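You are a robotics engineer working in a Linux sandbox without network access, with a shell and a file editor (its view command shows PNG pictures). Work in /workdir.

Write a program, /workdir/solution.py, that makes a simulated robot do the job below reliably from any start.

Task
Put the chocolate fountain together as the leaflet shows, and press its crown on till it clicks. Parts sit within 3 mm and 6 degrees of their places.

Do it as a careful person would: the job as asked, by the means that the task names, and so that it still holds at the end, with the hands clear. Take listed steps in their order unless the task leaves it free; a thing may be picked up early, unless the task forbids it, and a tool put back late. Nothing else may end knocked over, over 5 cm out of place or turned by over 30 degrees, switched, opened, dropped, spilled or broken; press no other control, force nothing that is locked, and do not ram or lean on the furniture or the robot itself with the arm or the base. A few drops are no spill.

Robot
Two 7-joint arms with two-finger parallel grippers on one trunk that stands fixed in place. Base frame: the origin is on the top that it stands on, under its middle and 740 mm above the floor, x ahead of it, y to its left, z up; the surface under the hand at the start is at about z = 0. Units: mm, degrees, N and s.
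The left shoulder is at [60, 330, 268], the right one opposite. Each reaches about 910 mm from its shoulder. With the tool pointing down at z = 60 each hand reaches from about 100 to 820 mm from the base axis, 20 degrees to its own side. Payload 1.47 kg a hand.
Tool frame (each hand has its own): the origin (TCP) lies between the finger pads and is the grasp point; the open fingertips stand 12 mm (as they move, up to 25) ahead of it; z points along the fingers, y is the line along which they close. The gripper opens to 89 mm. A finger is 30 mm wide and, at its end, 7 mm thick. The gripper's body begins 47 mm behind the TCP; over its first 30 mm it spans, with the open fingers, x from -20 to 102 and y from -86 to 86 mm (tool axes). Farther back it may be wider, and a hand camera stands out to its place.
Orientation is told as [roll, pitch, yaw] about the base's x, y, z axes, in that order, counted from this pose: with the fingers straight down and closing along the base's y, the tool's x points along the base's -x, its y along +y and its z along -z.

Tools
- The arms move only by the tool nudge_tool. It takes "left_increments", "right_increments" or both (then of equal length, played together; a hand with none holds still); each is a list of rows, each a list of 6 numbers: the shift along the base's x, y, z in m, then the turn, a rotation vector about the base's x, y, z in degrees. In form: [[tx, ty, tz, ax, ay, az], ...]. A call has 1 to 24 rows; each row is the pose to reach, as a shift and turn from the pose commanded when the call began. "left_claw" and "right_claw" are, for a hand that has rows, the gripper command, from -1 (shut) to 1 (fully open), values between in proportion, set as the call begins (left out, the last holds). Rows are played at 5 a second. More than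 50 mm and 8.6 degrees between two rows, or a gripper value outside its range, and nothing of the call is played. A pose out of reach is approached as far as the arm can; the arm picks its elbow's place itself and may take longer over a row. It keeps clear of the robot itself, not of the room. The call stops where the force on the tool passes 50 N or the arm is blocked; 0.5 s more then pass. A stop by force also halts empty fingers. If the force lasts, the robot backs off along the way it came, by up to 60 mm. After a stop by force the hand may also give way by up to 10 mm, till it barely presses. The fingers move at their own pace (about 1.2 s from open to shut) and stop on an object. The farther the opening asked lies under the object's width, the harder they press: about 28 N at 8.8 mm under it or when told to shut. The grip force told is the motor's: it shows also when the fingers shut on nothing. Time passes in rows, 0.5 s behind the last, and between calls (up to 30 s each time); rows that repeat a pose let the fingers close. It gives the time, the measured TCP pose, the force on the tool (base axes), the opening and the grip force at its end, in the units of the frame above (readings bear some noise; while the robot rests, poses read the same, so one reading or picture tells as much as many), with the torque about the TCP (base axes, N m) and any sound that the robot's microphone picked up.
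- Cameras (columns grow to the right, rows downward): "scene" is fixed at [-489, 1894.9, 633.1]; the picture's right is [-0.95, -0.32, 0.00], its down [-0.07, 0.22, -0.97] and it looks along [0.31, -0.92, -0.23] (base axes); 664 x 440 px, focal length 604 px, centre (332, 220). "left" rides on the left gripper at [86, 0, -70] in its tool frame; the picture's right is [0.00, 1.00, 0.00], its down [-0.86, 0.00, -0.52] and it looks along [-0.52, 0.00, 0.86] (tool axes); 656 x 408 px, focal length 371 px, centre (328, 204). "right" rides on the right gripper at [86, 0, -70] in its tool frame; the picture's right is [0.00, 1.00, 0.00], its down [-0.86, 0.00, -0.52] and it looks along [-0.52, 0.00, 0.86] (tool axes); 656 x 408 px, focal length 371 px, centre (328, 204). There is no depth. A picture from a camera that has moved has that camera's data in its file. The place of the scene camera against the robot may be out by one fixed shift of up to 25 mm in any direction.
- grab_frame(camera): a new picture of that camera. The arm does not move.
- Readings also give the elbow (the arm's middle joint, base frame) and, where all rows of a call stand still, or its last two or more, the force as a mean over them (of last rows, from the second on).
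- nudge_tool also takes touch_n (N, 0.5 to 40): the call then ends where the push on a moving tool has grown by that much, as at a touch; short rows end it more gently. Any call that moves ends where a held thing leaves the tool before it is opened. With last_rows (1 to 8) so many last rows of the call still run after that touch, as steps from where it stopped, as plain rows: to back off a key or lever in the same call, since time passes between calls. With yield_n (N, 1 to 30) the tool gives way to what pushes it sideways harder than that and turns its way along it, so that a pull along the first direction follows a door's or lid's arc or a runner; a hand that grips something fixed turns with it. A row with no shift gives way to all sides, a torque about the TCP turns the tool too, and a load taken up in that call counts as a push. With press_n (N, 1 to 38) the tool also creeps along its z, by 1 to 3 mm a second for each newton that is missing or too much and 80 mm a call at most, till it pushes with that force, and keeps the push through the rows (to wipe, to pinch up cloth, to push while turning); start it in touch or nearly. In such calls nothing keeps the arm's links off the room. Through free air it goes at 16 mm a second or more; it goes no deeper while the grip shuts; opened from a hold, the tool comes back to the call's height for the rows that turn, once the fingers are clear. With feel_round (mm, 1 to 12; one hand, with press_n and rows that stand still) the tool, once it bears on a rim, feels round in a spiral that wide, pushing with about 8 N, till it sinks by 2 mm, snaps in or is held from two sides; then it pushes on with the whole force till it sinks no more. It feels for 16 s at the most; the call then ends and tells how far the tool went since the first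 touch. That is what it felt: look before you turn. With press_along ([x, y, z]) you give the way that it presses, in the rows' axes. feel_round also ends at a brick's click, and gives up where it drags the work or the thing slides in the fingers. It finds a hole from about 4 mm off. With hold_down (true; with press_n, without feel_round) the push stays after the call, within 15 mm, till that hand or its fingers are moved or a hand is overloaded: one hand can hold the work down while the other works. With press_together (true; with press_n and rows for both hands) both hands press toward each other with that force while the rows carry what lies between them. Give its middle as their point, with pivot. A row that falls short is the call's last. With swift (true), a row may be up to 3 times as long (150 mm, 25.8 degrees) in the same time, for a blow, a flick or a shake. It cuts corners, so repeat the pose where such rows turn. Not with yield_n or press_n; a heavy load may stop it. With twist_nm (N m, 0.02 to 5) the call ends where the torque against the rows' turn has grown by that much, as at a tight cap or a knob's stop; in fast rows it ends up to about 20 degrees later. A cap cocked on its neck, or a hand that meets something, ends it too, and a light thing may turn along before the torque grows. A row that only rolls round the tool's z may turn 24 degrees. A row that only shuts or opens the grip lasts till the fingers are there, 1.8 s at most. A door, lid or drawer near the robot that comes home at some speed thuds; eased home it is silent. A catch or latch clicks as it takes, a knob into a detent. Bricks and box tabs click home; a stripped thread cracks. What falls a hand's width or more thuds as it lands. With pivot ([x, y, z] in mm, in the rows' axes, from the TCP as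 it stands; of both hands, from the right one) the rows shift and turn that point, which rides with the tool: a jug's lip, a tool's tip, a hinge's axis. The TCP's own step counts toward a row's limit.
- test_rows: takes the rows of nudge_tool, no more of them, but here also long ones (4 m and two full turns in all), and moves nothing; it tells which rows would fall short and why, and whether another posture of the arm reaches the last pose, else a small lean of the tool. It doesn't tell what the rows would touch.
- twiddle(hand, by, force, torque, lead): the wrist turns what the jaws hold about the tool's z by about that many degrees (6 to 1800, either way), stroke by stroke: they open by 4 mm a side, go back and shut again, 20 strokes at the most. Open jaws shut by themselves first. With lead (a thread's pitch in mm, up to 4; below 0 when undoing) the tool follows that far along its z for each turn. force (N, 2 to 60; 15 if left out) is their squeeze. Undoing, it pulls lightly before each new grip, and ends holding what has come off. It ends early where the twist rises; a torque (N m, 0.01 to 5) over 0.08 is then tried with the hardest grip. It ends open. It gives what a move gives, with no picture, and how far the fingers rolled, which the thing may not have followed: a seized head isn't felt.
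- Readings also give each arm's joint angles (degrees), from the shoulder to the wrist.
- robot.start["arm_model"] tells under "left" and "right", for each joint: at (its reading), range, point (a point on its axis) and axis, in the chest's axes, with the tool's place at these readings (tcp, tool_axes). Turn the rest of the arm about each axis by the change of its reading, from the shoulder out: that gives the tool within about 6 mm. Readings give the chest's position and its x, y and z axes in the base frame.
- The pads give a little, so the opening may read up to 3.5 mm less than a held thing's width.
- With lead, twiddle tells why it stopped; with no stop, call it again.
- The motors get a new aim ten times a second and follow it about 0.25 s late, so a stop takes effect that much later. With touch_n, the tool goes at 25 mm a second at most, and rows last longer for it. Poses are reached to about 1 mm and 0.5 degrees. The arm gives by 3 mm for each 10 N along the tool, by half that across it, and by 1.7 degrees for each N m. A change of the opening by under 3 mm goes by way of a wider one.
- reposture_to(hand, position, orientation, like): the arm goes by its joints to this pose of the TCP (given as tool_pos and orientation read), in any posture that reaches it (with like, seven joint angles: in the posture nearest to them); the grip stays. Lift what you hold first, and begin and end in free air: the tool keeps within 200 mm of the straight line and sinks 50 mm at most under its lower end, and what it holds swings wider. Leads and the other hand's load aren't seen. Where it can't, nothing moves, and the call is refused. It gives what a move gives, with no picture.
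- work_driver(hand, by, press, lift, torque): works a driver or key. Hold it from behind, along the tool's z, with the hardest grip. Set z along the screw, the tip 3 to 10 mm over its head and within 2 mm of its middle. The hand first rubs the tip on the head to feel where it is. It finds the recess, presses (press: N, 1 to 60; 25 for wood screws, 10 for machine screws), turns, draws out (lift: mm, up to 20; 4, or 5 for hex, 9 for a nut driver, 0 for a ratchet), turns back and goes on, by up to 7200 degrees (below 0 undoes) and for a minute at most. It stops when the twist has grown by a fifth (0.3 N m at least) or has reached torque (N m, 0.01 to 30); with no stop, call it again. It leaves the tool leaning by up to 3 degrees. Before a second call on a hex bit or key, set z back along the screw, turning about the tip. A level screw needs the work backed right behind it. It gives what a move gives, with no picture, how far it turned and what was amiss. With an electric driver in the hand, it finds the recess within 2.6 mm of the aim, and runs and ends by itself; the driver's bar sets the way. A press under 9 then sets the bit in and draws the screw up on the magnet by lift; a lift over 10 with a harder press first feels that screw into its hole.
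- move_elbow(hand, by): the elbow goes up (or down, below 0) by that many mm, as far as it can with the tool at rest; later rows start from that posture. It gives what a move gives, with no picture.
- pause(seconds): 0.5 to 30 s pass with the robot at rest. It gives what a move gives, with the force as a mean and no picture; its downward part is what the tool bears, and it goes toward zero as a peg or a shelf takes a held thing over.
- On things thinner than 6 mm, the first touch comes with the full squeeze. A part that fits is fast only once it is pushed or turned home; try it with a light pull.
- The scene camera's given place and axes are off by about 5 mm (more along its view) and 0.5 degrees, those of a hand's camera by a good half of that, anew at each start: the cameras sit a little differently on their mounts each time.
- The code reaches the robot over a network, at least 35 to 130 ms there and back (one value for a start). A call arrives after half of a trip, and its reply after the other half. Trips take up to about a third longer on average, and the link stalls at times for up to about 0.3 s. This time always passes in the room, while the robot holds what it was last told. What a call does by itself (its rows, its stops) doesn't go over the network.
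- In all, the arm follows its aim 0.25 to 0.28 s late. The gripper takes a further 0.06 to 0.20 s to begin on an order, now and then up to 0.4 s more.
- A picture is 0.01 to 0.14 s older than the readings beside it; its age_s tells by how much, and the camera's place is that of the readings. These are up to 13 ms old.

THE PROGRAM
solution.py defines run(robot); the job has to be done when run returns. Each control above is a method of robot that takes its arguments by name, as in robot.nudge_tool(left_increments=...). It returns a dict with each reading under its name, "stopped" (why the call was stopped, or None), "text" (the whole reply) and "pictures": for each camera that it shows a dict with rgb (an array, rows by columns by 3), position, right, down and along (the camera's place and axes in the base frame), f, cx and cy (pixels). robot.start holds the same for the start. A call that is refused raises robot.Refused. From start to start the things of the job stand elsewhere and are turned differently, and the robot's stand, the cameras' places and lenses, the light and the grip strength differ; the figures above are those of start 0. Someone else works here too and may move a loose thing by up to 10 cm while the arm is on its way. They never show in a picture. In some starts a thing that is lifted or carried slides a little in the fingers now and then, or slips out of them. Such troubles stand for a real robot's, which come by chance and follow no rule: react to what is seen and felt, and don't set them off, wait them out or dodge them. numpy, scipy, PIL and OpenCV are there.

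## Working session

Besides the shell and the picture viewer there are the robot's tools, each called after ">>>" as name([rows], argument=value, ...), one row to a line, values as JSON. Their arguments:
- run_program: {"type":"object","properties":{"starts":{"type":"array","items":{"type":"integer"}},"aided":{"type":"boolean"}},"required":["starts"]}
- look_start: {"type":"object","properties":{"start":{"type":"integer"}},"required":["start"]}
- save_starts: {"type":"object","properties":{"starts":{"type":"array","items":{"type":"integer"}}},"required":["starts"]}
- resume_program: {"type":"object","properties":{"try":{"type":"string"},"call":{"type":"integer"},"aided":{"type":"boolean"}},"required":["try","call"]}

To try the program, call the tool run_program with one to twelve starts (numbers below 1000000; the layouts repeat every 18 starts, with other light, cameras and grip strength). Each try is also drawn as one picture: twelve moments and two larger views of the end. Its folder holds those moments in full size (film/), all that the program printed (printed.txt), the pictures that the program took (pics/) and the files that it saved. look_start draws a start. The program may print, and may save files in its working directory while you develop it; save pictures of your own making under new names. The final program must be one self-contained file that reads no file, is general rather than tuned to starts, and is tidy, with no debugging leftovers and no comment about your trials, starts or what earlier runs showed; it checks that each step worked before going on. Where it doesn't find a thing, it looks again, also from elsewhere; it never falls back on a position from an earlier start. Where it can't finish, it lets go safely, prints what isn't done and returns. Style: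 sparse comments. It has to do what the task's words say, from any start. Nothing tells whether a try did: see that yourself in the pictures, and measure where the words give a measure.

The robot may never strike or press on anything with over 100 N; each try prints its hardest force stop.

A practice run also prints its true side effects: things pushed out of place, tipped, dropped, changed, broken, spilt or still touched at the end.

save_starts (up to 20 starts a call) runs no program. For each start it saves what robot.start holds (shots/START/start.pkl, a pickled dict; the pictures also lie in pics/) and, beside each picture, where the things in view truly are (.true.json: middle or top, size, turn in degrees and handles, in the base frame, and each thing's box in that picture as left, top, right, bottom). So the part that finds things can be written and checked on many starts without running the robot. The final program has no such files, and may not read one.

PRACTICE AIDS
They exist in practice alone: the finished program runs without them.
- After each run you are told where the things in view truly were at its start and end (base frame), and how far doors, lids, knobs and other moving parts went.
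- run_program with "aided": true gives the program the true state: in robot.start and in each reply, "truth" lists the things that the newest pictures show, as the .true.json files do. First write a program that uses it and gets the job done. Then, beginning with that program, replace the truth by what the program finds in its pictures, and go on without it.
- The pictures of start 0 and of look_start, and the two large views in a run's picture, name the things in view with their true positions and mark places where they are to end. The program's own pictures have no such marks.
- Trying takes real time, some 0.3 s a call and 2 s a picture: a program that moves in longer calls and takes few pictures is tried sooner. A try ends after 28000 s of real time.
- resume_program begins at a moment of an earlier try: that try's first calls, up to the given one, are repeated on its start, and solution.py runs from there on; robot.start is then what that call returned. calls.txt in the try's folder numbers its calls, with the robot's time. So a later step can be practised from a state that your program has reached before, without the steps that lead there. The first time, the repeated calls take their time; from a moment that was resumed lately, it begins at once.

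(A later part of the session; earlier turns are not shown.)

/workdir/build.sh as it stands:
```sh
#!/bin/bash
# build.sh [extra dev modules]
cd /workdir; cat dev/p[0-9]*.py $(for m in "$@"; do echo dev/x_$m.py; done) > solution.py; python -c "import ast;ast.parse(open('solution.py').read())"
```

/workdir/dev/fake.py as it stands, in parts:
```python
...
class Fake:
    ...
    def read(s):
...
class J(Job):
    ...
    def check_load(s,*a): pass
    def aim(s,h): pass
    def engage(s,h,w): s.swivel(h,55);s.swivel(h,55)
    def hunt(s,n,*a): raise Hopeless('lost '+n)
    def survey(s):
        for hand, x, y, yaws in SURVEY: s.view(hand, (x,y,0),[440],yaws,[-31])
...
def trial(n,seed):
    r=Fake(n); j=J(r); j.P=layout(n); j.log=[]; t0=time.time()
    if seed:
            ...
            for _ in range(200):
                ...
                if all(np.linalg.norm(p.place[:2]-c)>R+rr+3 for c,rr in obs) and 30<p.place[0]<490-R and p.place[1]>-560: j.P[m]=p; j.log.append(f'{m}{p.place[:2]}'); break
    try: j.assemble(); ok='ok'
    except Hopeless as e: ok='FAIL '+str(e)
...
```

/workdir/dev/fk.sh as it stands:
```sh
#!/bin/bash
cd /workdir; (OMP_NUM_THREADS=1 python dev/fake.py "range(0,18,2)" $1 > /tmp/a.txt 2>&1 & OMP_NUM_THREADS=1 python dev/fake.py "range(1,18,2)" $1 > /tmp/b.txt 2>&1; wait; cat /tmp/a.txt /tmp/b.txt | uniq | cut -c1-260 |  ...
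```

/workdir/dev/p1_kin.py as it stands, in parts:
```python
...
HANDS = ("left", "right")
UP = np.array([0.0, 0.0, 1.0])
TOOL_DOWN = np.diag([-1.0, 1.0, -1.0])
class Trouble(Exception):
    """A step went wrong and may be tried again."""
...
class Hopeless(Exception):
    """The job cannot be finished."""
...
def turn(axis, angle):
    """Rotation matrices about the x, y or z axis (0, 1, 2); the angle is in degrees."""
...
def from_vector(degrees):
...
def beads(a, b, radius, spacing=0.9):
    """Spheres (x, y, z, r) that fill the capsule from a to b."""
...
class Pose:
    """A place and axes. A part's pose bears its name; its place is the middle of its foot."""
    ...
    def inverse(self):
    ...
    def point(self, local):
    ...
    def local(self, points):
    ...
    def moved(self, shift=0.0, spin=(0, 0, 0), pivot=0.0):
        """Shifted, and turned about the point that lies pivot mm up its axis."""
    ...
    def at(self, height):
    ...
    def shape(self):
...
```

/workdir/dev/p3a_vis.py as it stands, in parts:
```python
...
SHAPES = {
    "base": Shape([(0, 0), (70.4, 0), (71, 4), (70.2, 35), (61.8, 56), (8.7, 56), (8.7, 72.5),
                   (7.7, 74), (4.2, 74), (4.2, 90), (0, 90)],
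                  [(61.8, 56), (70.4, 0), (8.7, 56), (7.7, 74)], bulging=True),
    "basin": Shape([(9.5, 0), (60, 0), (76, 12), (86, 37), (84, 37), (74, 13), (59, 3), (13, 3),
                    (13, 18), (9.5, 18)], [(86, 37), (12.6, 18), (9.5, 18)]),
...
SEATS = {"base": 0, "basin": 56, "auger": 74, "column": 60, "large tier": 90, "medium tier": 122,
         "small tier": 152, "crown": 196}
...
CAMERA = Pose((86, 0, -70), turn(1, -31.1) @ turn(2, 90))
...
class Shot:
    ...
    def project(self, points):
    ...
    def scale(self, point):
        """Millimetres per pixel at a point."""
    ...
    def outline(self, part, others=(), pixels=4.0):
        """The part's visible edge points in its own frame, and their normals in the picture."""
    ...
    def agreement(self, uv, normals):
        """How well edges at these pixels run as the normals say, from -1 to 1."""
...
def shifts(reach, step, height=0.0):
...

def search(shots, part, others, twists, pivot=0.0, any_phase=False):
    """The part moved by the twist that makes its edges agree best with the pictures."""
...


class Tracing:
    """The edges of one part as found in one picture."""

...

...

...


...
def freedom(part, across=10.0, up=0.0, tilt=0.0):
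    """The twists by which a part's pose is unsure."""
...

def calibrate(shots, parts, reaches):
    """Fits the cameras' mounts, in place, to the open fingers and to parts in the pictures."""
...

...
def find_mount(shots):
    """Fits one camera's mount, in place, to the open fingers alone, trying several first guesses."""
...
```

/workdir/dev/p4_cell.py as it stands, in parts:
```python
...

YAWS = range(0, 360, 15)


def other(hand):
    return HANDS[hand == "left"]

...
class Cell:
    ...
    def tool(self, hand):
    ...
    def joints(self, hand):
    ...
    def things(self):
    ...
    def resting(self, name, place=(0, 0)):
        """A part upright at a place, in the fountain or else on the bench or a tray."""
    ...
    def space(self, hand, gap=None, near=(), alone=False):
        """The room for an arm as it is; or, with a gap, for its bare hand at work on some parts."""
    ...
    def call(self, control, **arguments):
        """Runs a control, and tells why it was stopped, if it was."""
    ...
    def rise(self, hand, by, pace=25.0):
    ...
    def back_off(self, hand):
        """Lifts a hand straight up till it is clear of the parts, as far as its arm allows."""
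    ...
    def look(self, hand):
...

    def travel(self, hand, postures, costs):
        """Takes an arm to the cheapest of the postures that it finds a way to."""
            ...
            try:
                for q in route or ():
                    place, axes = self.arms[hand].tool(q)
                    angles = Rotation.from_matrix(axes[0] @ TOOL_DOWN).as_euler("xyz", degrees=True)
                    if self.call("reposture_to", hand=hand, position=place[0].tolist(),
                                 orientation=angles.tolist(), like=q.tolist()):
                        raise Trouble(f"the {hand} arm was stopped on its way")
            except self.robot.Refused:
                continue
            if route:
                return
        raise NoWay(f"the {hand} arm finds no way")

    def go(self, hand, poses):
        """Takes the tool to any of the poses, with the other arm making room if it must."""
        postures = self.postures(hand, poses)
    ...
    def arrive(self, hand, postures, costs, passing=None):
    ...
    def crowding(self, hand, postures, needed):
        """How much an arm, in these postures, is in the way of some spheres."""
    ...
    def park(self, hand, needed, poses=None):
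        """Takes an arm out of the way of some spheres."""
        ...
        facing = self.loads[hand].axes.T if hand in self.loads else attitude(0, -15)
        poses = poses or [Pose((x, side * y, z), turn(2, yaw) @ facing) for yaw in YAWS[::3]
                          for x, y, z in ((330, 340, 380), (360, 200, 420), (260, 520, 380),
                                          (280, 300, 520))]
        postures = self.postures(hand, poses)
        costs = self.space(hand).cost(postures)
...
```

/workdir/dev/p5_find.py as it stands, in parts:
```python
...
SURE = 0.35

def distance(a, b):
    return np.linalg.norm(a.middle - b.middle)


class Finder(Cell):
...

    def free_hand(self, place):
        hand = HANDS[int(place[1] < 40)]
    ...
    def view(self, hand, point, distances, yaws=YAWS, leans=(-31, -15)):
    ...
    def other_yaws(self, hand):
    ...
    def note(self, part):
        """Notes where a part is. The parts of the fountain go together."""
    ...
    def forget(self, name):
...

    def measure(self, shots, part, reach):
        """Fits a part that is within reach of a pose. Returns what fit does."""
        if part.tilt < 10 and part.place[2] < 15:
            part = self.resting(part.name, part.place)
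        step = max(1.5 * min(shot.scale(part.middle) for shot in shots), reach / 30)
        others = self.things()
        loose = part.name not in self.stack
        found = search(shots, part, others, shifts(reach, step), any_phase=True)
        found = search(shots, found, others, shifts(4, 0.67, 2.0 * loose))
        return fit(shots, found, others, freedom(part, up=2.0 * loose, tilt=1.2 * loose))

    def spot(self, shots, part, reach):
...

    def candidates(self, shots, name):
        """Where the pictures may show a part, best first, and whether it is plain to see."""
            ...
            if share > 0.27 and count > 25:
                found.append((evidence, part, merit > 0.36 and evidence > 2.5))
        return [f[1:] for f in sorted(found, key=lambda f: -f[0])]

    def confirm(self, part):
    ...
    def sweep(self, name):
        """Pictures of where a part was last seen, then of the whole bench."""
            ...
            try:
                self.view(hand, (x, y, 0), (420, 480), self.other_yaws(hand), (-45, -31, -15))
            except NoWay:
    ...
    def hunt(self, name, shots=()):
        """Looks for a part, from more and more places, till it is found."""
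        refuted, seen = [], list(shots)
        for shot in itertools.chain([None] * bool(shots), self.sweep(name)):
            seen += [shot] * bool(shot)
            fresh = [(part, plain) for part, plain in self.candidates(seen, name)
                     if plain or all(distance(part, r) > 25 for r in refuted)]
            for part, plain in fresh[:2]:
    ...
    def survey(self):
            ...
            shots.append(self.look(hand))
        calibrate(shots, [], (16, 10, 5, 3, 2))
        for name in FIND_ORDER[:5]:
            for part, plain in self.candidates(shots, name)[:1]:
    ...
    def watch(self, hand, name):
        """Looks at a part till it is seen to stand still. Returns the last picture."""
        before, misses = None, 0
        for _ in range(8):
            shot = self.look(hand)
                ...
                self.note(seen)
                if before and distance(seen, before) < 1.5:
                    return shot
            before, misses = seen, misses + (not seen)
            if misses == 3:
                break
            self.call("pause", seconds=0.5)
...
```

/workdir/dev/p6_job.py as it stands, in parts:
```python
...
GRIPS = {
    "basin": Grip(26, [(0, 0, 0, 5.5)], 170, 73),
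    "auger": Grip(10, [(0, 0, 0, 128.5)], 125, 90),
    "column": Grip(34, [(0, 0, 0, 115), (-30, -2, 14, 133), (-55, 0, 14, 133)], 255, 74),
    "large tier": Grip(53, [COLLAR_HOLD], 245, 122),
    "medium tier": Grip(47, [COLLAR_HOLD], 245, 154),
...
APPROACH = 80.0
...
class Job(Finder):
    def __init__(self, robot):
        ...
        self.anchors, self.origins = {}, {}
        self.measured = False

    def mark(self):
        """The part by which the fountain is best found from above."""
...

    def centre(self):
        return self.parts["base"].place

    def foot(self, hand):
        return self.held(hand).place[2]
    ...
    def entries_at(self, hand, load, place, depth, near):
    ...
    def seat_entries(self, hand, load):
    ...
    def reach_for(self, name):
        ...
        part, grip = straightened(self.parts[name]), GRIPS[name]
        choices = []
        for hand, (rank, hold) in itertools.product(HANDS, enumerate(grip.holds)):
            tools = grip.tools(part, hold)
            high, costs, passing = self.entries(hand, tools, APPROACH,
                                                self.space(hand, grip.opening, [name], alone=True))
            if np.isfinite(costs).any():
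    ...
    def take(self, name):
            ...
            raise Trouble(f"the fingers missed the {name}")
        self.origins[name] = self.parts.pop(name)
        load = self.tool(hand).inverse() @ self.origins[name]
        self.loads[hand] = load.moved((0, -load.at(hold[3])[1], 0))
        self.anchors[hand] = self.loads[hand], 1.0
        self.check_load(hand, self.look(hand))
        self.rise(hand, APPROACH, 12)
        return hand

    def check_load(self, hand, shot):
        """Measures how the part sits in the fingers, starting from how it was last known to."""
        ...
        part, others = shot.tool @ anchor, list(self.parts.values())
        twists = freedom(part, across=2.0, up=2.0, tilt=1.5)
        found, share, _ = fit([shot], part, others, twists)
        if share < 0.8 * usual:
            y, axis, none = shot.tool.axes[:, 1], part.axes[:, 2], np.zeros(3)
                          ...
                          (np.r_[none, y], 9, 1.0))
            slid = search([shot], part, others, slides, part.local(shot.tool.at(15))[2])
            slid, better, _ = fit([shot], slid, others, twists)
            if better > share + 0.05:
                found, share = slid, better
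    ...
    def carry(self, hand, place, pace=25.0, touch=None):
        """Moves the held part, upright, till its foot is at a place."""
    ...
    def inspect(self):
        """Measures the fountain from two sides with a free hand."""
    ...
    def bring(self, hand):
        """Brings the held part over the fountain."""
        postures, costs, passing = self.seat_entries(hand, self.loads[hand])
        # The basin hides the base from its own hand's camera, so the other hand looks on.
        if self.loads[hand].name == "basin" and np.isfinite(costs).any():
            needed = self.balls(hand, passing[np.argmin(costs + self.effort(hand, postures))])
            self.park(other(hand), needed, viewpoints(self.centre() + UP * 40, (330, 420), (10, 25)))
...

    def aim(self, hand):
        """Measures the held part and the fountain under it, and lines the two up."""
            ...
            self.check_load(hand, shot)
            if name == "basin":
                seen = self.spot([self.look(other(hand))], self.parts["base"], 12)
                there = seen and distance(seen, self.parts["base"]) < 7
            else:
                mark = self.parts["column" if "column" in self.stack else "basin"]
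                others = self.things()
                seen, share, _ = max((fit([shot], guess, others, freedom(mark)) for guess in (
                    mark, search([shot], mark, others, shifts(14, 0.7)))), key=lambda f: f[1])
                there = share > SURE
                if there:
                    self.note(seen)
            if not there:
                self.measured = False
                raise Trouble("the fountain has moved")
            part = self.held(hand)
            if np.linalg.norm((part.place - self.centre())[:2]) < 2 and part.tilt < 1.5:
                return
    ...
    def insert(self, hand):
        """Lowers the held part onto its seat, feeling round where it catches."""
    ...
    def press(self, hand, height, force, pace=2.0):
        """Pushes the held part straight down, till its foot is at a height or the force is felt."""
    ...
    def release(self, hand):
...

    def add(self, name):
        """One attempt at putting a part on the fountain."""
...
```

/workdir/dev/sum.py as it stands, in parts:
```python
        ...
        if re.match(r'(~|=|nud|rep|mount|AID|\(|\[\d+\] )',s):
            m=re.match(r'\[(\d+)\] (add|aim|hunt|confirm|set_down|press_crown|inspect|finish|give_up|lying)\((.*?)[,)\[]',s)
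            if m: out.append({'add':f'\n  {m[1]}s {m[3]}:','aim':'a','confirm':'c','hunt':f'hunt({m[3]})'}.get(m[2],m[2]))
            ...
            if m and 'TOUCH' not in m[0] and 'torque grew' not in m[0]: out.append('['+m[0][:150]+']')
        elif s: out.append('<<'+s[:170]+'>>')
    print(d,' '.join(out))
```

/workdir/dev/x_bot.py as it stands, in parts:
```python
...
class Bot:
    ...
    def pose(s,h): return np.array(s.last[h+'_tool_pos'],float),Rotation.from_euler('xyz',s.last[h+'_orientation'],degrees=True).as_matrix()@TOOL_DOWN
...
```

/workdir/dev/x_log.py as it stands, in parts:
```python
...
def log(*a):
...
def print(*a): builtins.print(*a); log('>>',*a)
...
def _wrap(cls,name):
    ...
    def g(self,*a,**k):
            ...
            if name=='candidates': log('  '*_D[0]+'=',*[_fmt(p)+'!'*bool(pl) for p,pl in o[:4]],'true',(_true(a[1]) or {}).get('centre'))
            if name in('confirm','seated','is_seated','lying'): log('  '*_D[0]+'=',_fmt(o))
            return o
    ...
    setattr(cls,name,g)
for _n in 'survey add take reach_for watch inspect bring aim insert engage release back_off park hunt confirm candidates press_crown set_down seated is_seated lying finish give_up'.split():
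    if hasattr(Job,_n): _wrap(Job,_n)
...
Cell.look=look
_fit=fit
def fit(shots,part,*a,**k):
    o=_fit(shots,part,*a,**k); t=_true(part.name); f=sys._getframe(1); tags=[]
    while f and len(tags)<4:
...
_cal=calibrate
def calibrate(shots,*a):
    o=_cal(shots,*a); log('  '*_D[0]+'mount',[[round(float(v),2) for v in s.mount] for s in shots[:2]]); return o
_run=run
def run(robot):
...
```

```bash
cd /workdir && cp -r dev /tmp/dev_bak1 && python - <<'E'
def sub(p,*pairs):
    s=open(p).read()
    for a,b in pairs:
        assert s.count(a)==1,(p,a,s.count(a))
        s=s.replace(a,b)
    open(p,'w').write(s)
s=open('dev/p3a_vis.py').read()
a=s.index('def search(shots'); b=s.index('class Tracing')
s=s[:a]+'''def search(shots, part, others, twists, count=1, pivot=0.0, any_phase=False):
    """The part moved by a few distinct twists that make its edges agree best with the pictures."""
    spins = from_vector(twists[:, 3:]).transpose(0, 2, 1)
    found = []
    for phase in range(0, 360, 30) if any_phase and part.shape.flight else (0,):
        trial, total = part.moved(spin=part.axes[:, 2] * phase), np.zeros(len(twists))
        for shot in shots:
            points, normals = shot.outline(trial, others, 6.0)
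            lever = trial.point(points) - trial.at(pivot)
            for i in range(0, len(twists) if len(points) else 0, 2000):
                world = lever @ spins[i:i + 2000] + (trial.at(pivot) + twists[i:i + 2000, None, :3])
                total[i:i + 2000] += shot.agreement(shot.project(world), normals).sum(1)
        for _ in range(count):
            twist = twists[total.argmax()]
            found.append((total.max(), trial.moved(twist[:3], twist[3:], pivot)))
            total[np.linalg.norm((twists - twist) * [1, 1, 0.4, 1, 1, 1], axis=1) < 1.9] = -np.inf
    return [pose for _, pose in sorted(found, key=lambda f: -f[0])[:count]]


'''+s[b:]
s=s.replace('''def calibrate(shots''','''def best_fit(shots, guesses, others, **unsure):
    return max((fit(shots, guess, others, freedom(guess, **unsure)) for guess in guesses),
               key=lambda f: f[1] * min(f[2], 40))


def calibrate(shots''')
open('dev/p3a_vis.py','w').write(s)

sub('dev/p4_cell.py',
('''    def travel(self, hand, postures, costs):''','''    def swing(self, hand, q, halvings=3):
        """Moves an arm's joints to a posture, in shorter moves where a long one is refused."""
        place, axes = self.arms[hand].tool(q)
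        angles = Rotation.from_matrix(axes[0] @ TOOL_DOWN).as_euler("xyz", degrees=True)
        try:
            if self.call("reposture_to", hand=hand, position=place[0].tolist(),
                         orientation=angles.tolist(), like=q.tolist()):
                raise Trouble(f"the {hand} arm was stopped on its way")
        except self.robot.Refused:
            if not halvings:
                raise
            for goal in ((self.joints(hand) + q) / 2, q):
                self.swing(hand, goal, halvings - 1)

    def travel(self, hand, postures, costs):'''),
('''            try:
                for q in route or ():
                    place, axes = self.arms[hand].tool(q)
                    angles = Rotation.from_matrix(axes[0] @ TOOL_DOWN).as_euler("xyz", degrees=True)
                    if self.call("reposture_to", hand=hand, position=place[0].tolist(),
                                 orientation=angles.tolist(), like=q.tolist()):
                        raise Trouble(f"the {hand} arm was stopped on its way")
            except self.robot.Refused:
                continue
            if route:
                return
''','''            if route:
                with contextlib.suppress(self.robot.Refused):
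                    for q in route:
                        self.swing(hand, q)
                    return
'''),
('''        poses = poses or [Pose((x, side * y, z), turn(2, yaw) @ facing) for yaw in YAWS[::3]
                          for x, y, z in ((330, 340, 380), (360, 200, 420), (260, 520, 380),
                                          (280, 300, 520))]
''','''        poses = poses or [Pose((x, side * y, z), turn(2, yaw) @ facing)
                          for yaw in YAWS[::3] for x, y, z in PARKING]
'''),
('''YAWS = range(0, 360, 15)
''','''YAWS = range(0, 360, 15)
# Places for an idle left hand; the right hand's are their mirror images.
PARKING = [(330, 340, 380), (360, 200, 420), (260, 520, 380), (280, 300, 520), (380, 280, 270),
           (380, 430, 270)]
'''))

sub('dev/p5_find.py',
('''    def measure(self, shots, part, reach):
        """Fits a part that is within reach of a pose. Returns what fit does."""
        if part.tilt < 10 and part.place[2] < 15:
            part = self.resting(part.name, part.place)
        step = max(1.5 * min(shot.scale(part.middle) for shot in shots), reach / 30)
        others = self.things()
        loose = part.name not in self.stack
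        found = search(shots, part, others, shifts(reach, step), any_phase=True)
        found = search(shots, found, others, shifts(4, 0.67, 2.0 * loose))
        return fit(shots, found, others, freedom(part, up=2.0 * loose, tilt=1.2 * loose))
''','''    def measure(self, shots, part, reach):
        """Fits a part that is within reach of a pose. Returns what fit does."""
        if part.tilt < 10 and part.place[2] < 15:
            part = self.resting(part.name, part.place)
        step = max(1.5 * min(shot.scale(part.middle) for shot in shots), reach / 30)
        others, loose = self.things(), part.name not in self.stack
        rough = search(shots, part, others, shifts(reach, step), any_phase=True)[0]
        guesses = search(shots, rough, others, shifts(4, 0.67, 2.0 * loose), 3)
        return best_fit(shots, guesses, others, up=2.0 * loose, tilt=1.2 * loose)
'''),
('''def distance(a, b):
    return np.linalg.norm(a.middle - b.middle)
''','''def distance(a, b):
    """How far two parts are apart as seen from above."""
    return np.linalg.norm((a.middle - b.middle)[:2])
'''),
('''                found.append((evidence, part, merit > 0.36 and evidence > 2.5))
        return [f[1:] for f in sorted(found, key=lambda f: -f[0])]
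''','''                found.append((evidence, part, merit > 0.36 and evidence > 2.5))
        return [f[1:] for f in sorted(found, key=lambda f: -f[0]) if f[0] > least]
'''),
('''    def candidates(self, shots, name):''','''    def candidates(self, shots, name, least=0.0):'''),
('''(420, 480), self.other_yaws(hand), (-45, -31, -15))''','''(420, 480), self.other_yaws(hand), (-50, -12))'''),
('''        for shot in itertools.chain([None] * bool(shots), self.sweep(name)):
            seen += [shot] * bool(shot)
            fresh = [(part, plain) for part, plain in self.candidates(seen, name)
''','''        for shot in itertools.chain([None] * bool(shots), self.sweep(name)):
            seen += [shot] * bool(shot)
            fresh = [(part, plain) for part, plain in self.candidates(seen, name, 0.6 * (len(seen) < 7))
'''),
('''        calibrate(shots, [], (16, 10, 5, 3, 2))
''','''        for mount in self.mounts.values():
            find_mount([shot for shot in shots if shot.mount is mount])
'''),
('''        before, misses = None, 0
''','''        earlier, misses = [], 0
'''),
('''                if before and distance(seen, before) < 1.5:
                    return shot
            before, misses = seen, misses + (not seen)
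            if misses == 3:
''','''                if any(distance(seen, before) < 1.5 for before in earlier):
                    return shot
                earlier.append(seen)
            misses += not seen
            if misses == 3:
'''),
)
s=open('dev/p5_find.py').read()
s+='''
    def on_fountain(self, shots, name):
        """The part as seen on the fountain's axis, at any height, or None."""
        seated, others = Pose(self.centre() + UP * SEATS[name], None, name), self.things()
        guesses = search(shots, seated, others, shifts(2, 1, 2), any_phase=True)
        for height in range(14, 100 if "tier" in name else 40, 24):
            guesses += search(shots, seated.moved(UP * height), others, shifts(3, 1, 12), any_phase=True)
        found, share, count = best_fit(shots, guesses, others, across=3.0, up=2.0, tilt=3.0)
        return found if share > SURE and count > 30 else None

    def examine(self, name):
        """Looks for a part on the fountain from two sides."""
        hand, shots = self.free_hand(self.centre()), []
        for _ in range(2):
            self.view(hand, self.centre() + UP * (SEATS[name] + SHAPES[name].height / 2),
                      (220, 270, 320), self.other_yaws(hand), (-55, -8, 5))
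            shots.append(self.look(hand))
        return self.on_fountain(shots, name)
'''
s=s.replace('''    def free_hand(self, place):''','''    def centre(self):
        return self.parts["base"].place

    def free_hand(self, place):''')
open('dev/p5_find.py','w').write(s)

sub('dev/p6_job.py',
('''        self.measured = False

    def mark''','''        self.measured, self.onlooker = False, False

    def mark'''),
('''    def centre(self):
        return self.parts["base"].place

''','''    def over_fountain(self, place, within=25):
        return np.linalg.norm((place - self.centre())[:2]) < within

    def seated(self, part):
        return (self.over_fountain(part.place, 5) and part.tilt < 5
                and part.place[2] < SEATS[part.name] + 4.5 and (part.name != "crown" or self.clicked))

'''),
('''        choices = []
        for hand, (rank''','''        near, choices = [name] + self.stack * self.over_fountain(part.place).item(), []
        for hand, (rank'''),
('''self.space(hand, grip.opening, [name], alone=True))''','''self.space(hand, grip.opening, near, alone=True))'''),
('''        self.origins[name] = self.parts.pop(name)
        load = self.tool(hand).inverse() @ self.origins[name]
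''','''        part = self.parts.pop(name)
        self.origins.setdefault(name, part.place)
        load = self.tool(hand).inverse() @ part
'''),
('''        self.rise(hand, APPROACH, 12)
''','''        self.rise(hand, grip.hover - self.foot(hand) if self.over_fountain(part.place) else APPROACH, 12)
'''),
('''            slid = search([shot], part, others, slides, part.local(shot.tool.at(15))[2])
            slid, better, _ = fit([shot], slid, others, twists)
''','''            guesses = search([shot], part, others, slides, 3, part.local(shot.tool.at(15))[2])
            slid, better, _ = best_fit([shot], guesses, others, **unsure)
'''),
('''        twists = freedom(part, across=2.0, up=2.0, tilt=1.5)
        found, share, _ = fit([shot], part, others, twists)
''','''        unsure = dict(across=2.0, up=2.0, tilt=1.5)
        found, share, _ = best_fit([shot], [part], others, **unsure)
'''),
('''        postures, costs, passing = self.seat_entries(hand, self.loads[hand])
        # The basin hides the base from its own hand's camera, so the other hand looks on.
        if self.loads[hand].name == "basin" and np.isfinite(costs).any():
''','''        load = self.loads[hand]
        postures, costs, passing = self.seat_entries(hand, load)
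        # Where the part hides the fountain from its own hand's camera, the other hand looks on.
        self.onlooker |= load.name == "basin" or np.hypot(*load.local(CAMERA.place)[:2]) < 25 and load.name == "column"
        if self.onlooker and np.isfinite(costs).any():
'''),
('''            if name == "basin":
                seen = self.spot([self.look(other(hand))], self.parts["base"], 12)
                there = seen and distance(seen, self.parts["base"]) < 7
            else:
                mark = self.parts["column" if "column" in self.stack else "basin"]
                others = self.things()
                seen, share, _ = max((fit([shot], guess, others, freedom(mark)) for guess in (
                    mark, search([shot], mark, others, shifts(14, 0.7)))), key=lambda f: f[1])
                there = share > SURE
                if there:
                    self.note(seen)
            if not there:
                self.measured = False
                raise Trouble("the fountain has moved")
''','''            if not (name != "basin" and self.sight(shot) or self.onlooker and self.look_on(other(hand))):
                self.measured, self.onlooker = False, True
                raise Trouble("the fountain is not seen where it was")
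'''),
('''    def aim(self, hand):''','''    def sight(self, shot):
        """Measures the fountain past the held part. Tells whether it is seen."""
        mark, others = self.parts["column" if "column" in self.stack else "basin"], self.things()
        guesses = [mark] + search([shot], mark, others, shifts(14, 0.7), 2)
        seen, share, count = best_fit([shot], guesses, others)
        if share > SURE and count > 30:
            self.note(seen)
            return True
        return False

    def look_on(self, hand):
        """Tells whether an idle hand sees the fountain where it was."""
        mark = self.parts[self.mark()]
        seen = self.spot([self.look(hand)], mark, 12)
        return seen and distance(seen, mark) < 7

    def aim(self, hand):'''),
('''            if np.linalg.norm((part.place - self.centre())[:2]) < 2 and part.tilt < 1.5:''','''            if self.over_fountain(part.place, 2) and part.tilt < 1.5:'''),
)
s=open('dev/p6_job.py').read()
a=s.index('    def add(self, name)')
s=s[:a]+'''    def click(self, hand):
        for force in (10, 15, 20):
            if not self.clicked:
                self.press(hand, self.foot(hand) - 6, force, 0.7)
        if not self.clicked:
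            raise Trouble("the crown does not click")

    def set_down(self, hand):
        """Puts the held part back, on a free place where a part has stood."""
        load = self.loads[hand]
        for place in (self.origins[load.name], self.origins["basin"]):
            spot = self.resting(load.name, place)
            if all(distance(spot, part) > spot.shape.radius + part.shape.radius
                   for part in self.parts.values()):
                self.arrive(hand, *self.entries_at(hand, load, place, APPROACH, []))
                self.check_load(hand, self.look(hand))
                self.carry(hand, place + UP * 30, 10, touch=4)
                self.carry(hand, place - UP * 10, 3, touch=3)
                return self.release(hand)
        raise Trouble(f"there is no place to put the {load.name} down")

    # The whole job

    def find_again(self, name):
        """Looks for a lost part, first on the fountain if it was lost there."""
        near = name in self.last_seen and self.over_fountain(self.last_seen[name], 120)
        found = near and self.examine(name)
        if found:
            self.note(found)
        else:
            self.hunt(name)

    def add(self, name):
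        """One attempt at putting a part on the fountain."""
        if not self.measured:
            self.inspect()
        if name not in [part.name for part in self.things()]:
            self.find_again(name)
        if self.loads or not self.seated(self.parts[name]):
            hand = next(iter(self.loads), None) or self.take(name)
            self.bring(hand)
            self.insert(hand)
            if name == "crown":
                self.click(hand)
            self.release(hand)
            seen = self.on_fountain([self.look(hand)], name)
            if not (seen and self.seated(seen)):
                self.forget(name)
                self.measured = False
                raise Trouble(f"the {name} is not seen on its seat")
        self.stack.append(name)
        self.note(self.parts["base"])
        self.onlooker = False

    def recover(self, unload=False):
        """Lets things come to rest and lifts the hands clear, emptying them if asked."""
        with contextlib.suppress(Trouble):
            self.call("pause", seconds=2)
        for hand in HANDS:
            with contextlib.suppress(Trouble):
                self.back_off(hand)
        for hand in list(self.loads) * unload:
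            with contextlib.suppress(Trouble):
                self.set_down(hand)

    def persist(self, step, *arguments):
        for attempt in range(1, 13):
            try:
                return step(*arguments)
            except Trouble as trouble:
                print(f"Trying again: {trouble}.")
                self.recover(unload=attempt % 4 == 0)
        raise Hopeless("too many attempts failed")

    def assemble(self):
        self.persist(self.survey)
        for name in GRIPS:
            self.persist(self.add, name)

    def withdraw(self):
        """Lets go of anything still held, and takes the hands away from the fountain."""
        if self.loads:
            self.recover(unload=True)
        for hand in list(self.loads):
            with contextlib.suppress(Trouble):
                self.press(hand, -10, 4, 5.0)
                self.release(hand)
        for hand in HANDS if "base" in self.parts else ():
            room = beads(self.centre(), self.centre() + UP * 220, 60, 0.4)
            with contextlib.suppress(Trouble):
                if self.crowding(hand, None, room)[0] > 0.5:
                    self.park(hand, room)


def run(robot):
    job = Job(robot)
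    try:
        job.assemble()
        print("The fountain is assembled and its crown has clicked.")
    except Hopeless as reason:
        missing = [name for name in GRIPS if name not in job.stack]
        print(f"Not done, since {reason}. Not fitted: {', '.join(missing)}.")
    job.withdraw()
'''
open('dev/p6_job.py','w').write(s)

sub('dev/x_log.py',
("press_crown set_down seated is_seated lying finish give_up","set_down on_fountain examine withdraw lying"),
("('confirm','seated','is_seated','lying')","('confirm','on_fountain','lying')"),
('''_fit=fit
def fit(shots,part,*a,**k):
    o=_fit(shots,part,*a,**k); t=''','''_fit=best_fit
def best_fit(shots,gs,*a,**k):
    part=gs[0]; o=_fit(shots,gs,*a,**k); t='''),
("    o=_cal(shots,*a); log(","    o=_cal(shots,*a)\n    if a[0]: log("),
("for s in shots[:2]]); return o","for s in shots[:2]])\n    return o"),
)
sub('dev/sum.py',("press_crown|inspect|finish|give_up","examine|inspect"),("elif s: out","elif s and 'is assembled' not in s: out"))
sub('dev/fake.py',("    def aim(s,h): pass\n","    def aim(s,h): pass\n    def click(s,h): s.clicked=True\n    def on_fountain(s,shots,n): return s.parts[n]\n"),("try: j.assemble(); ok","try: j.assemble(); j.withdraw(); ok"))
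E
./build.sh log && dev/fk.sh 0
```

```text
0 0 ok 10s moves 36 via1 0.2 basi:l Pr 0.0 0.2 auge:l 0.0 0.4 colu:l Pr 0.0 via1 1.0 Pl larg:r 0.0 via1 0.3 medi:r 0.0 Pl via1 0.4 Pr via1 smal:l 0.0 via1 1.6 Pl via1 crow:r 0.0 Pl via1 Pr
2 0 ok 9s moves 36 via2 1.4 basi:l Pr 0.0 via1 0.7 auge:l 0.0 via1 0.8 colu:l 0.0 Pr 0.5 Pl larg:r 0.0 Pl via1 0.2 medi:r 0.0 Pl via1 0.4 via1 smal:r 0.0 via1 0.4 via1 crow:r 0.0 via1 Pr
4 0 ok 10s moves 37 via1 1.6 basi:l Pr 0.0 0.5 auge:l 0.0 0.4 colu:l Pr 0.0 via1 1.0 Pl larg:r 0.0 Pl via1 0.3 medi:r 0.0 via1 0.5 Pr via1 via1 smal:l 0.0 Pr via1 0.9 Pl crow:r 0.0 Pl via1 Pr
6 0 ok 10s moves 41 via1 0.2 basi:r Pl via1 0.0 0.6 Pr auge:l 0.0 Pr via1 0.6 via1 colu:l 0.0 Pr via1 1.0 Pl via1 larg:r 0.0 Pl via1 0.2 medi:r 0.0 via1 0.2 Pr via2 smal:l 0.0 via1 3.0 crow:r 0.0 Pl via1 Pr
8 0 ok 10s moves 41 1.4 via2 basi:l Pr 0.0 via2 0.8 Pl auge:r 0.0 via1 0.5 Pr colu:l 0.0 via1 0.4 Pl larg:r 0.0 Pl via1 0.2 via1 medi:r 0.0 via1 0.6 smal:r 0.0 via1 0.4 Pr via2 via1 crow:l 0.0 via1 Pl
10 0 ok 10s moves 43 via1 Pr 1.4 basi:l Pr via1 0.0 via1 0.2 Pl auge:r 0.0 via1 0.6 Pr via1 colu:l 0.0 Pr via1 0.1 Pl larg:r 0.0 Pl via1 0.5 via1 medi:r 0.0 via1 0.9 via1 smal:r 0.0 via1 1.3 via2 crow:r 0.0 via2 Pr
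12 0 ok 9s moves 37 via1 2.3 via1 basi:l Pr 1.1 via1 0.6 Pl via1 auge:r 0.0 0.3 colu:l Pr 0.0 via1 0.3 Pl larg:r 0.0 Pl via1 0.8 medi:r 0.0 via1 0.5 via1 smal:r 0.0 via1 0.4 Pr crow:l 0.0 via1 Pl
14 0 ok 9s moves 38 via1 1.2 via1 basi:l Pr 0.0 0.5 via1 auge:l 0.0 via1 1.2 colu:l 0.0 via1 0.8 Pl larg:r 0.0 Pl via1 0.2 medi:r 0.0 via1 0.3 Pr via1 smal:l 0.0 via1 1.5 Pl via1 crow:r 0.0 Pl via1 Pr
16 0 ok 9s moves 35 via1 1.6 basi:l Pr via1 0.0 0.9 auge:l 0.0 via1 0.1 Pl colu:r 0.0 via1 0.5 larg:r 0.0 Pl via1 0.3 medi:r 0.0 Pl via1 0.2 via1 smal:r 0.0 via1 2.0 via1 crow:r 0.0 via1 Pr
1 0 ok 9s moves 34 via1 Pr 1.4 basi:l Pr 0.0 1.4 auge:l 0.0 0.2 colu:l 0.0 via1 0.5 Pl larg:r 0.0 Pl via1 0.3 medi:r 0.0 Pl via1 0.6 via1 smal:r 0.0 via1 2.0 via1 crow:r 0.0 via1 Pr
3 0 ok 8s moves 34 via1 1.4 Pr basi:l Pr 0.0 0.8 auge:l 0.0 0.3 via1 colu:l Pr 0.0 via1 0.6 Pl larg:r 0.0 Pl via1 0.3 medi:r 0.0 via1 0.5 via1 smal:r 0.0 via1 0.4 crow:r 0.0 via1 Pr
5 0 ok 9s moves 35 0.7 basi:r Pl via1 0.3 0.3 Pr auge:l 0.0 Pr via1 0.2 colu:l 0.0 via1 0.9 larg:r 0.0 Pl via1 0.3 via1 medi:r 0.0 via1 0.4 via1 smal:r 0.0 via1 0.4 via1 crow:r 0.0 via1 Pr
7 0 ok 9s moves 33 0.2 basi:l Pr via1 0.0 via1 0.1 auge:l 0.0 Pr via1 0.7 colu:l 0.0 Pr 0.4 Pl larg:r 0.0 via1 0.6 medi:r 0.0 via1 0.5 via1 smal:r 0.0 via1 0.9 crow:r 0.0 via1 Pr
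9 0 ok 13s moves 37 5.8 via1 basi:l Pr 1.1 via2 0.5 Pl via2 auge:r 0.0 0.3 Pr colu:l 0.2 via1 0.2 larg:l 0.0 via1 0.5 Pl medi:r 0.0 Pl via1 0.5 smal:r 0.0 via1 0.3 Pr crow:l 0.0 via1 Pl
11 0 ok 10s moves 40 via1 via1 2.1 Pr via1 basi:l Pr 0.0 via1 1.2 via1 auge:l 0.0 0.3 colu:l 0.0 0.8 Pl larg:r 0.0 Pl via1 0.8 via1 medi:r 0.0 via1 1.1 via1 smal:r 0.0 via1 1.3 Pr via2 crow:l 0.0 Pr via1 Pl
13 0 ok 10s moves 39 via1 Pl 1.2 basi:l Pr 0.5 via1 0.8 auge:l 0.0 0.4 colu:l Pr 0.0 via1 1.1 Pl larg:r 0.0 Pl via2 0.2 Pr medi:l 0.0 via1 0.4 Pr via1 smal:l 0.0 Pr via1 2.1 Pl crow:r 0.0 via1 Pr
15 0 ok 9s moves 34 1.6 basi:l Pr 0.0 0.9 Pl auge:r 0.0 0.4 colu:l 0.0 Pr via1 0.3 larg:r 0.0 Pl via1 0.2 via1 medi:r 0.0 via1 0.3 smal:r 0.0 via1 0.3 Pr via1 via1 crow:l 0.0 via1 Pl
17 0 ok 9s moves 34 1.6 via1 basi:l Pr 0.0 0.4 auge:l 0.0 via1 0.2 colu:l 0.0 Pr via1 0.9 larg:r 0.0 Pl via1 0.2 via1 medi:r 0.0 Pl via1 0.4 via1 smal:r 0.0 via1 0.4 crow:r 0.0 via1 Pr
```

```bash
cd /workdir && cat > dev/u3.py <<'E'
exec(open('/workdir/dev/vt.py').read())
import collections
res=collections.defaultdict(list)
for f in sorted(glob.glob('/workdir/runs/01[345]_start*/*_add.pkl')):
    s=load(f)
    if '11' in f.split('/')[-2][4:]: continue
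    j=Job(s.cell.robot); j.parts=dict(s.things); j.stack=s.d['stack']; name=list(SEATS)[len(j.stack)]
    t0=time.time(); 
    global_best=[]
    _bf=best_fit
    def bf(*a,**k):
        o=_bf(*a,**k); global_best.append(o); return o
    best_fit=bf; p=j.on_fountain([s],name); best_fit=_bf
    o=global_best[0]; res[name].append(f'{o[0].place[2]-SEATS[name]:.1f}/{np.linalg.norm((o[0].place-j.centre())[:2]):.1f}/t{o[0].tilt:.1f}/{o[1]:.2f}')
for n,v in res.items(): print(n,*v)
print(time.time()-t0)
E
python dev/u3.py
```

```text
basin 0.2/1.4/t0.2/0.60 0.1/0.9/t0.1/0.81 0.4/0.8/t0.2/0.80 0.1/1.3/t0.4/0.80 0.5/0.8/t0.2/0.81 0.1/0.8/t0.1/0.80 0.7/1.8/t0.0/0.69 0.3/0.4/t0.3/0.64 0.7/1.0/t0.8/0.69 0.7/1.1/t0.9/0.66
auger -1.2/1.2/t0.2/0.48 2.7/0.3/t0.7/0.64 1.7/1.0/t0.0/0.68 1.9/0.6/t0.1/0.58 -1.0/0.3/t0.1/0.55 4.7/1.5/t0.3/0.66 2.0/1.2/t0.2/0.48 -0.0/0.3/t0.2/0.62 0.2/1.1/t0.1/0.53 -0.2/0.3/t0.4/0.59
column -0.3/0.4/t0.3/0.54 -0.5/0.9/t0.4/0.45 0.8/1.2/t0.3/0.75 -0.1/0.5/t0.1/0.70 -0.2/1.3/t0.1/0.69 -2.8/1.9/t0.6/0.51 0.1/0.5/t0.1/0.58 0.0/0.8/t0.1/0.57
large tier 1.4/0.1/t0.4/0.89 1.7/0.2/t0.5/0.87 1.4/1.2/t0.6/0.90 0.4/1.0/t0.5/0.90 0.9/0.3/t0.3/0.86 1.8/0.5/t0.3/0.86 1.2/0.5/t0.4/0.83 1.0/0.4/t0.3/0.92
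medium tier 0.2/0.7/t0.4/0.76 0.2/1.1/t0.2/0.68 0.7/0.4/t0.3/0.83 0.2/0.8/t0.2/0.79 0.4/0.9/t0.4/0.76 0.4/0.7/t0.5/0.73 0.1/0.5/t0.3/0.78 0.3/1.3/t0.3/0.77
small tier 0.7/1.2/t0.2/0.61 1.3/0.5/t1.0/0.61 0.4/0.3/t0.1/0.62 0.7/0.9/t0.3/0.66 0.9/0.4/t0.2/0.70 0.7/0.4/t0.2/0.67 0.7/0.4/t0.4/0.64 0.8/0.5/t0.5/0.63
crown 1.7/0.1/t1.3/0.55 -1.8/1.5/t1.6/0.56 -2.3/0.8/t1.6/0.59 0.9/0.6/t2.0/0.58 -1.2/1.4/t0.9/0.65 1.6/0.6/t2.8/0.59 45.8/4.9/t3.4/0.66 -0.6/1.2/t1.8/0.68
0.07932806015014648
```

```bash
cd /workdir && cat > dev/sub.py <<'E'
def sub(p,*pairs):
    s=open(p).read()
    for a,b in pairs:
        assert s.count(a)==1,(p,a,s.count(a))
        s=s.replace(a,b)
    open(p,'w').write(s)
def cut(p,a,b,new):
    s=open(p).read(); i=s.index(a); j=s.index(b,i) if b else len(s)
    open(p,'w').write(s[:i]+new+s[j:])
E
python - <<'E'
import sys; sys.path.insert(0,'dev')
from sub import *
cut('dev/p5_find.py','    def on_fountain','    def examine','''    def on_fountain(self, shots, name):
        """The part as seen on the fountain's axis, on its seat or stuck higher up, or None."""
        seated, others = Pose(self.centre() + UP * SEATS[name], None, name), self.things()
        best, most = None, SURE
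        for height in [0] + list(range(12, 90 if "tier" in name else 30, 12)) * (name != "crown"):
            guesses = search(shots, seated.moved(UP * height), others, shifts(3, 1, 6 if height else 2),
                             2, any_phase=True)
            found, share, count = best_fit(shots, guesses, others, across=3.0, up=2.0, tilt=3.0)
            if share > most and count > 30:
                best, most = found, share * (1.0 if height else 1.1)
        return best

''')
sub('dev/p6_job.py',('''                and part.place[2] < SEATS[part.name] + 4.5 and (part.name != "crown" or self.clicked))''','''                and part.place[2] < SEATS[part.name] + (8 if part.name == "auger" else 4.5)
                and (part.name != "crown" or self.clicked))'''))
E
cat > dev/u3.py <<'E'
exec(open('/workdir/dev/vt.py').read())
import collections
res=collections.defaultdict(list)
for f in sorted(glob.glob('/workdir/runs/01[345]_start*/*_add.pkl')):
    s=load(f)
    if '11' in f.split('/')[-2][4:]: continue
    j=Job(s.cell.robot); j.parts=dict(s.things); j.stack=s.d['stack']; name=list(SEATS)[len(j.stack)]
    t=''
    for d in (0,8,15):
        SEATS[name]-=d; p=j.on_fountain([s],name); t+=f'{p.place[2]-SEATS[name]:.0f}/' if p else '-/'; SEATS[name]+=d
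    res[name].append(t)
for n,v in res.items(): print(n,*v)
E
python dev/u3.py; ./build.sh log
```

```text
basin 0/8/15/ 0/8/15/ 0/8/15/ 0/8/15/ 1/9/16/ 0/8/15/ 1/9/16/ 0/8/15/ 1/9/16/ 1/8/15/
auger -1/3/14/ 1/9/16/ -0/8/15/ 3/13/20/ -2/7/17/ 1/9/18/ 2/9/18/ -0/3/18/ 0/8/18/ -0/8/18/
column -0/3/12/ -1/-3/-0/ 1/2/-1/ -1/7/14/ -0/8/15/ -3/-3/2/ 1/4/16/ 0/9/16/
large tier 1/8/16/ 2/9/17/ 1/8/16/ 0/8/15/ 1/8/16/ 2/9/17/ 1/8/16/ 1/8/16/
medium tier 0/7/15/ 0/7/15/ 0/8/15/ 0/7/15/ 0/8/15/ 0/7/15/ 0/7/15/ 0/7/15/
small tier 1/9/16/ 1/9/16/ 0/8/15/ 1/9/16/ 1/9/16/ 1/9/16/ 1/9/16/ 1/9/16/
crown 0/5/-/ -2/4/3/ -2/4/2/ 1/4/2/ -1/4/3/ -1/4/3/ 2/4/-/ -1/4/2/
```

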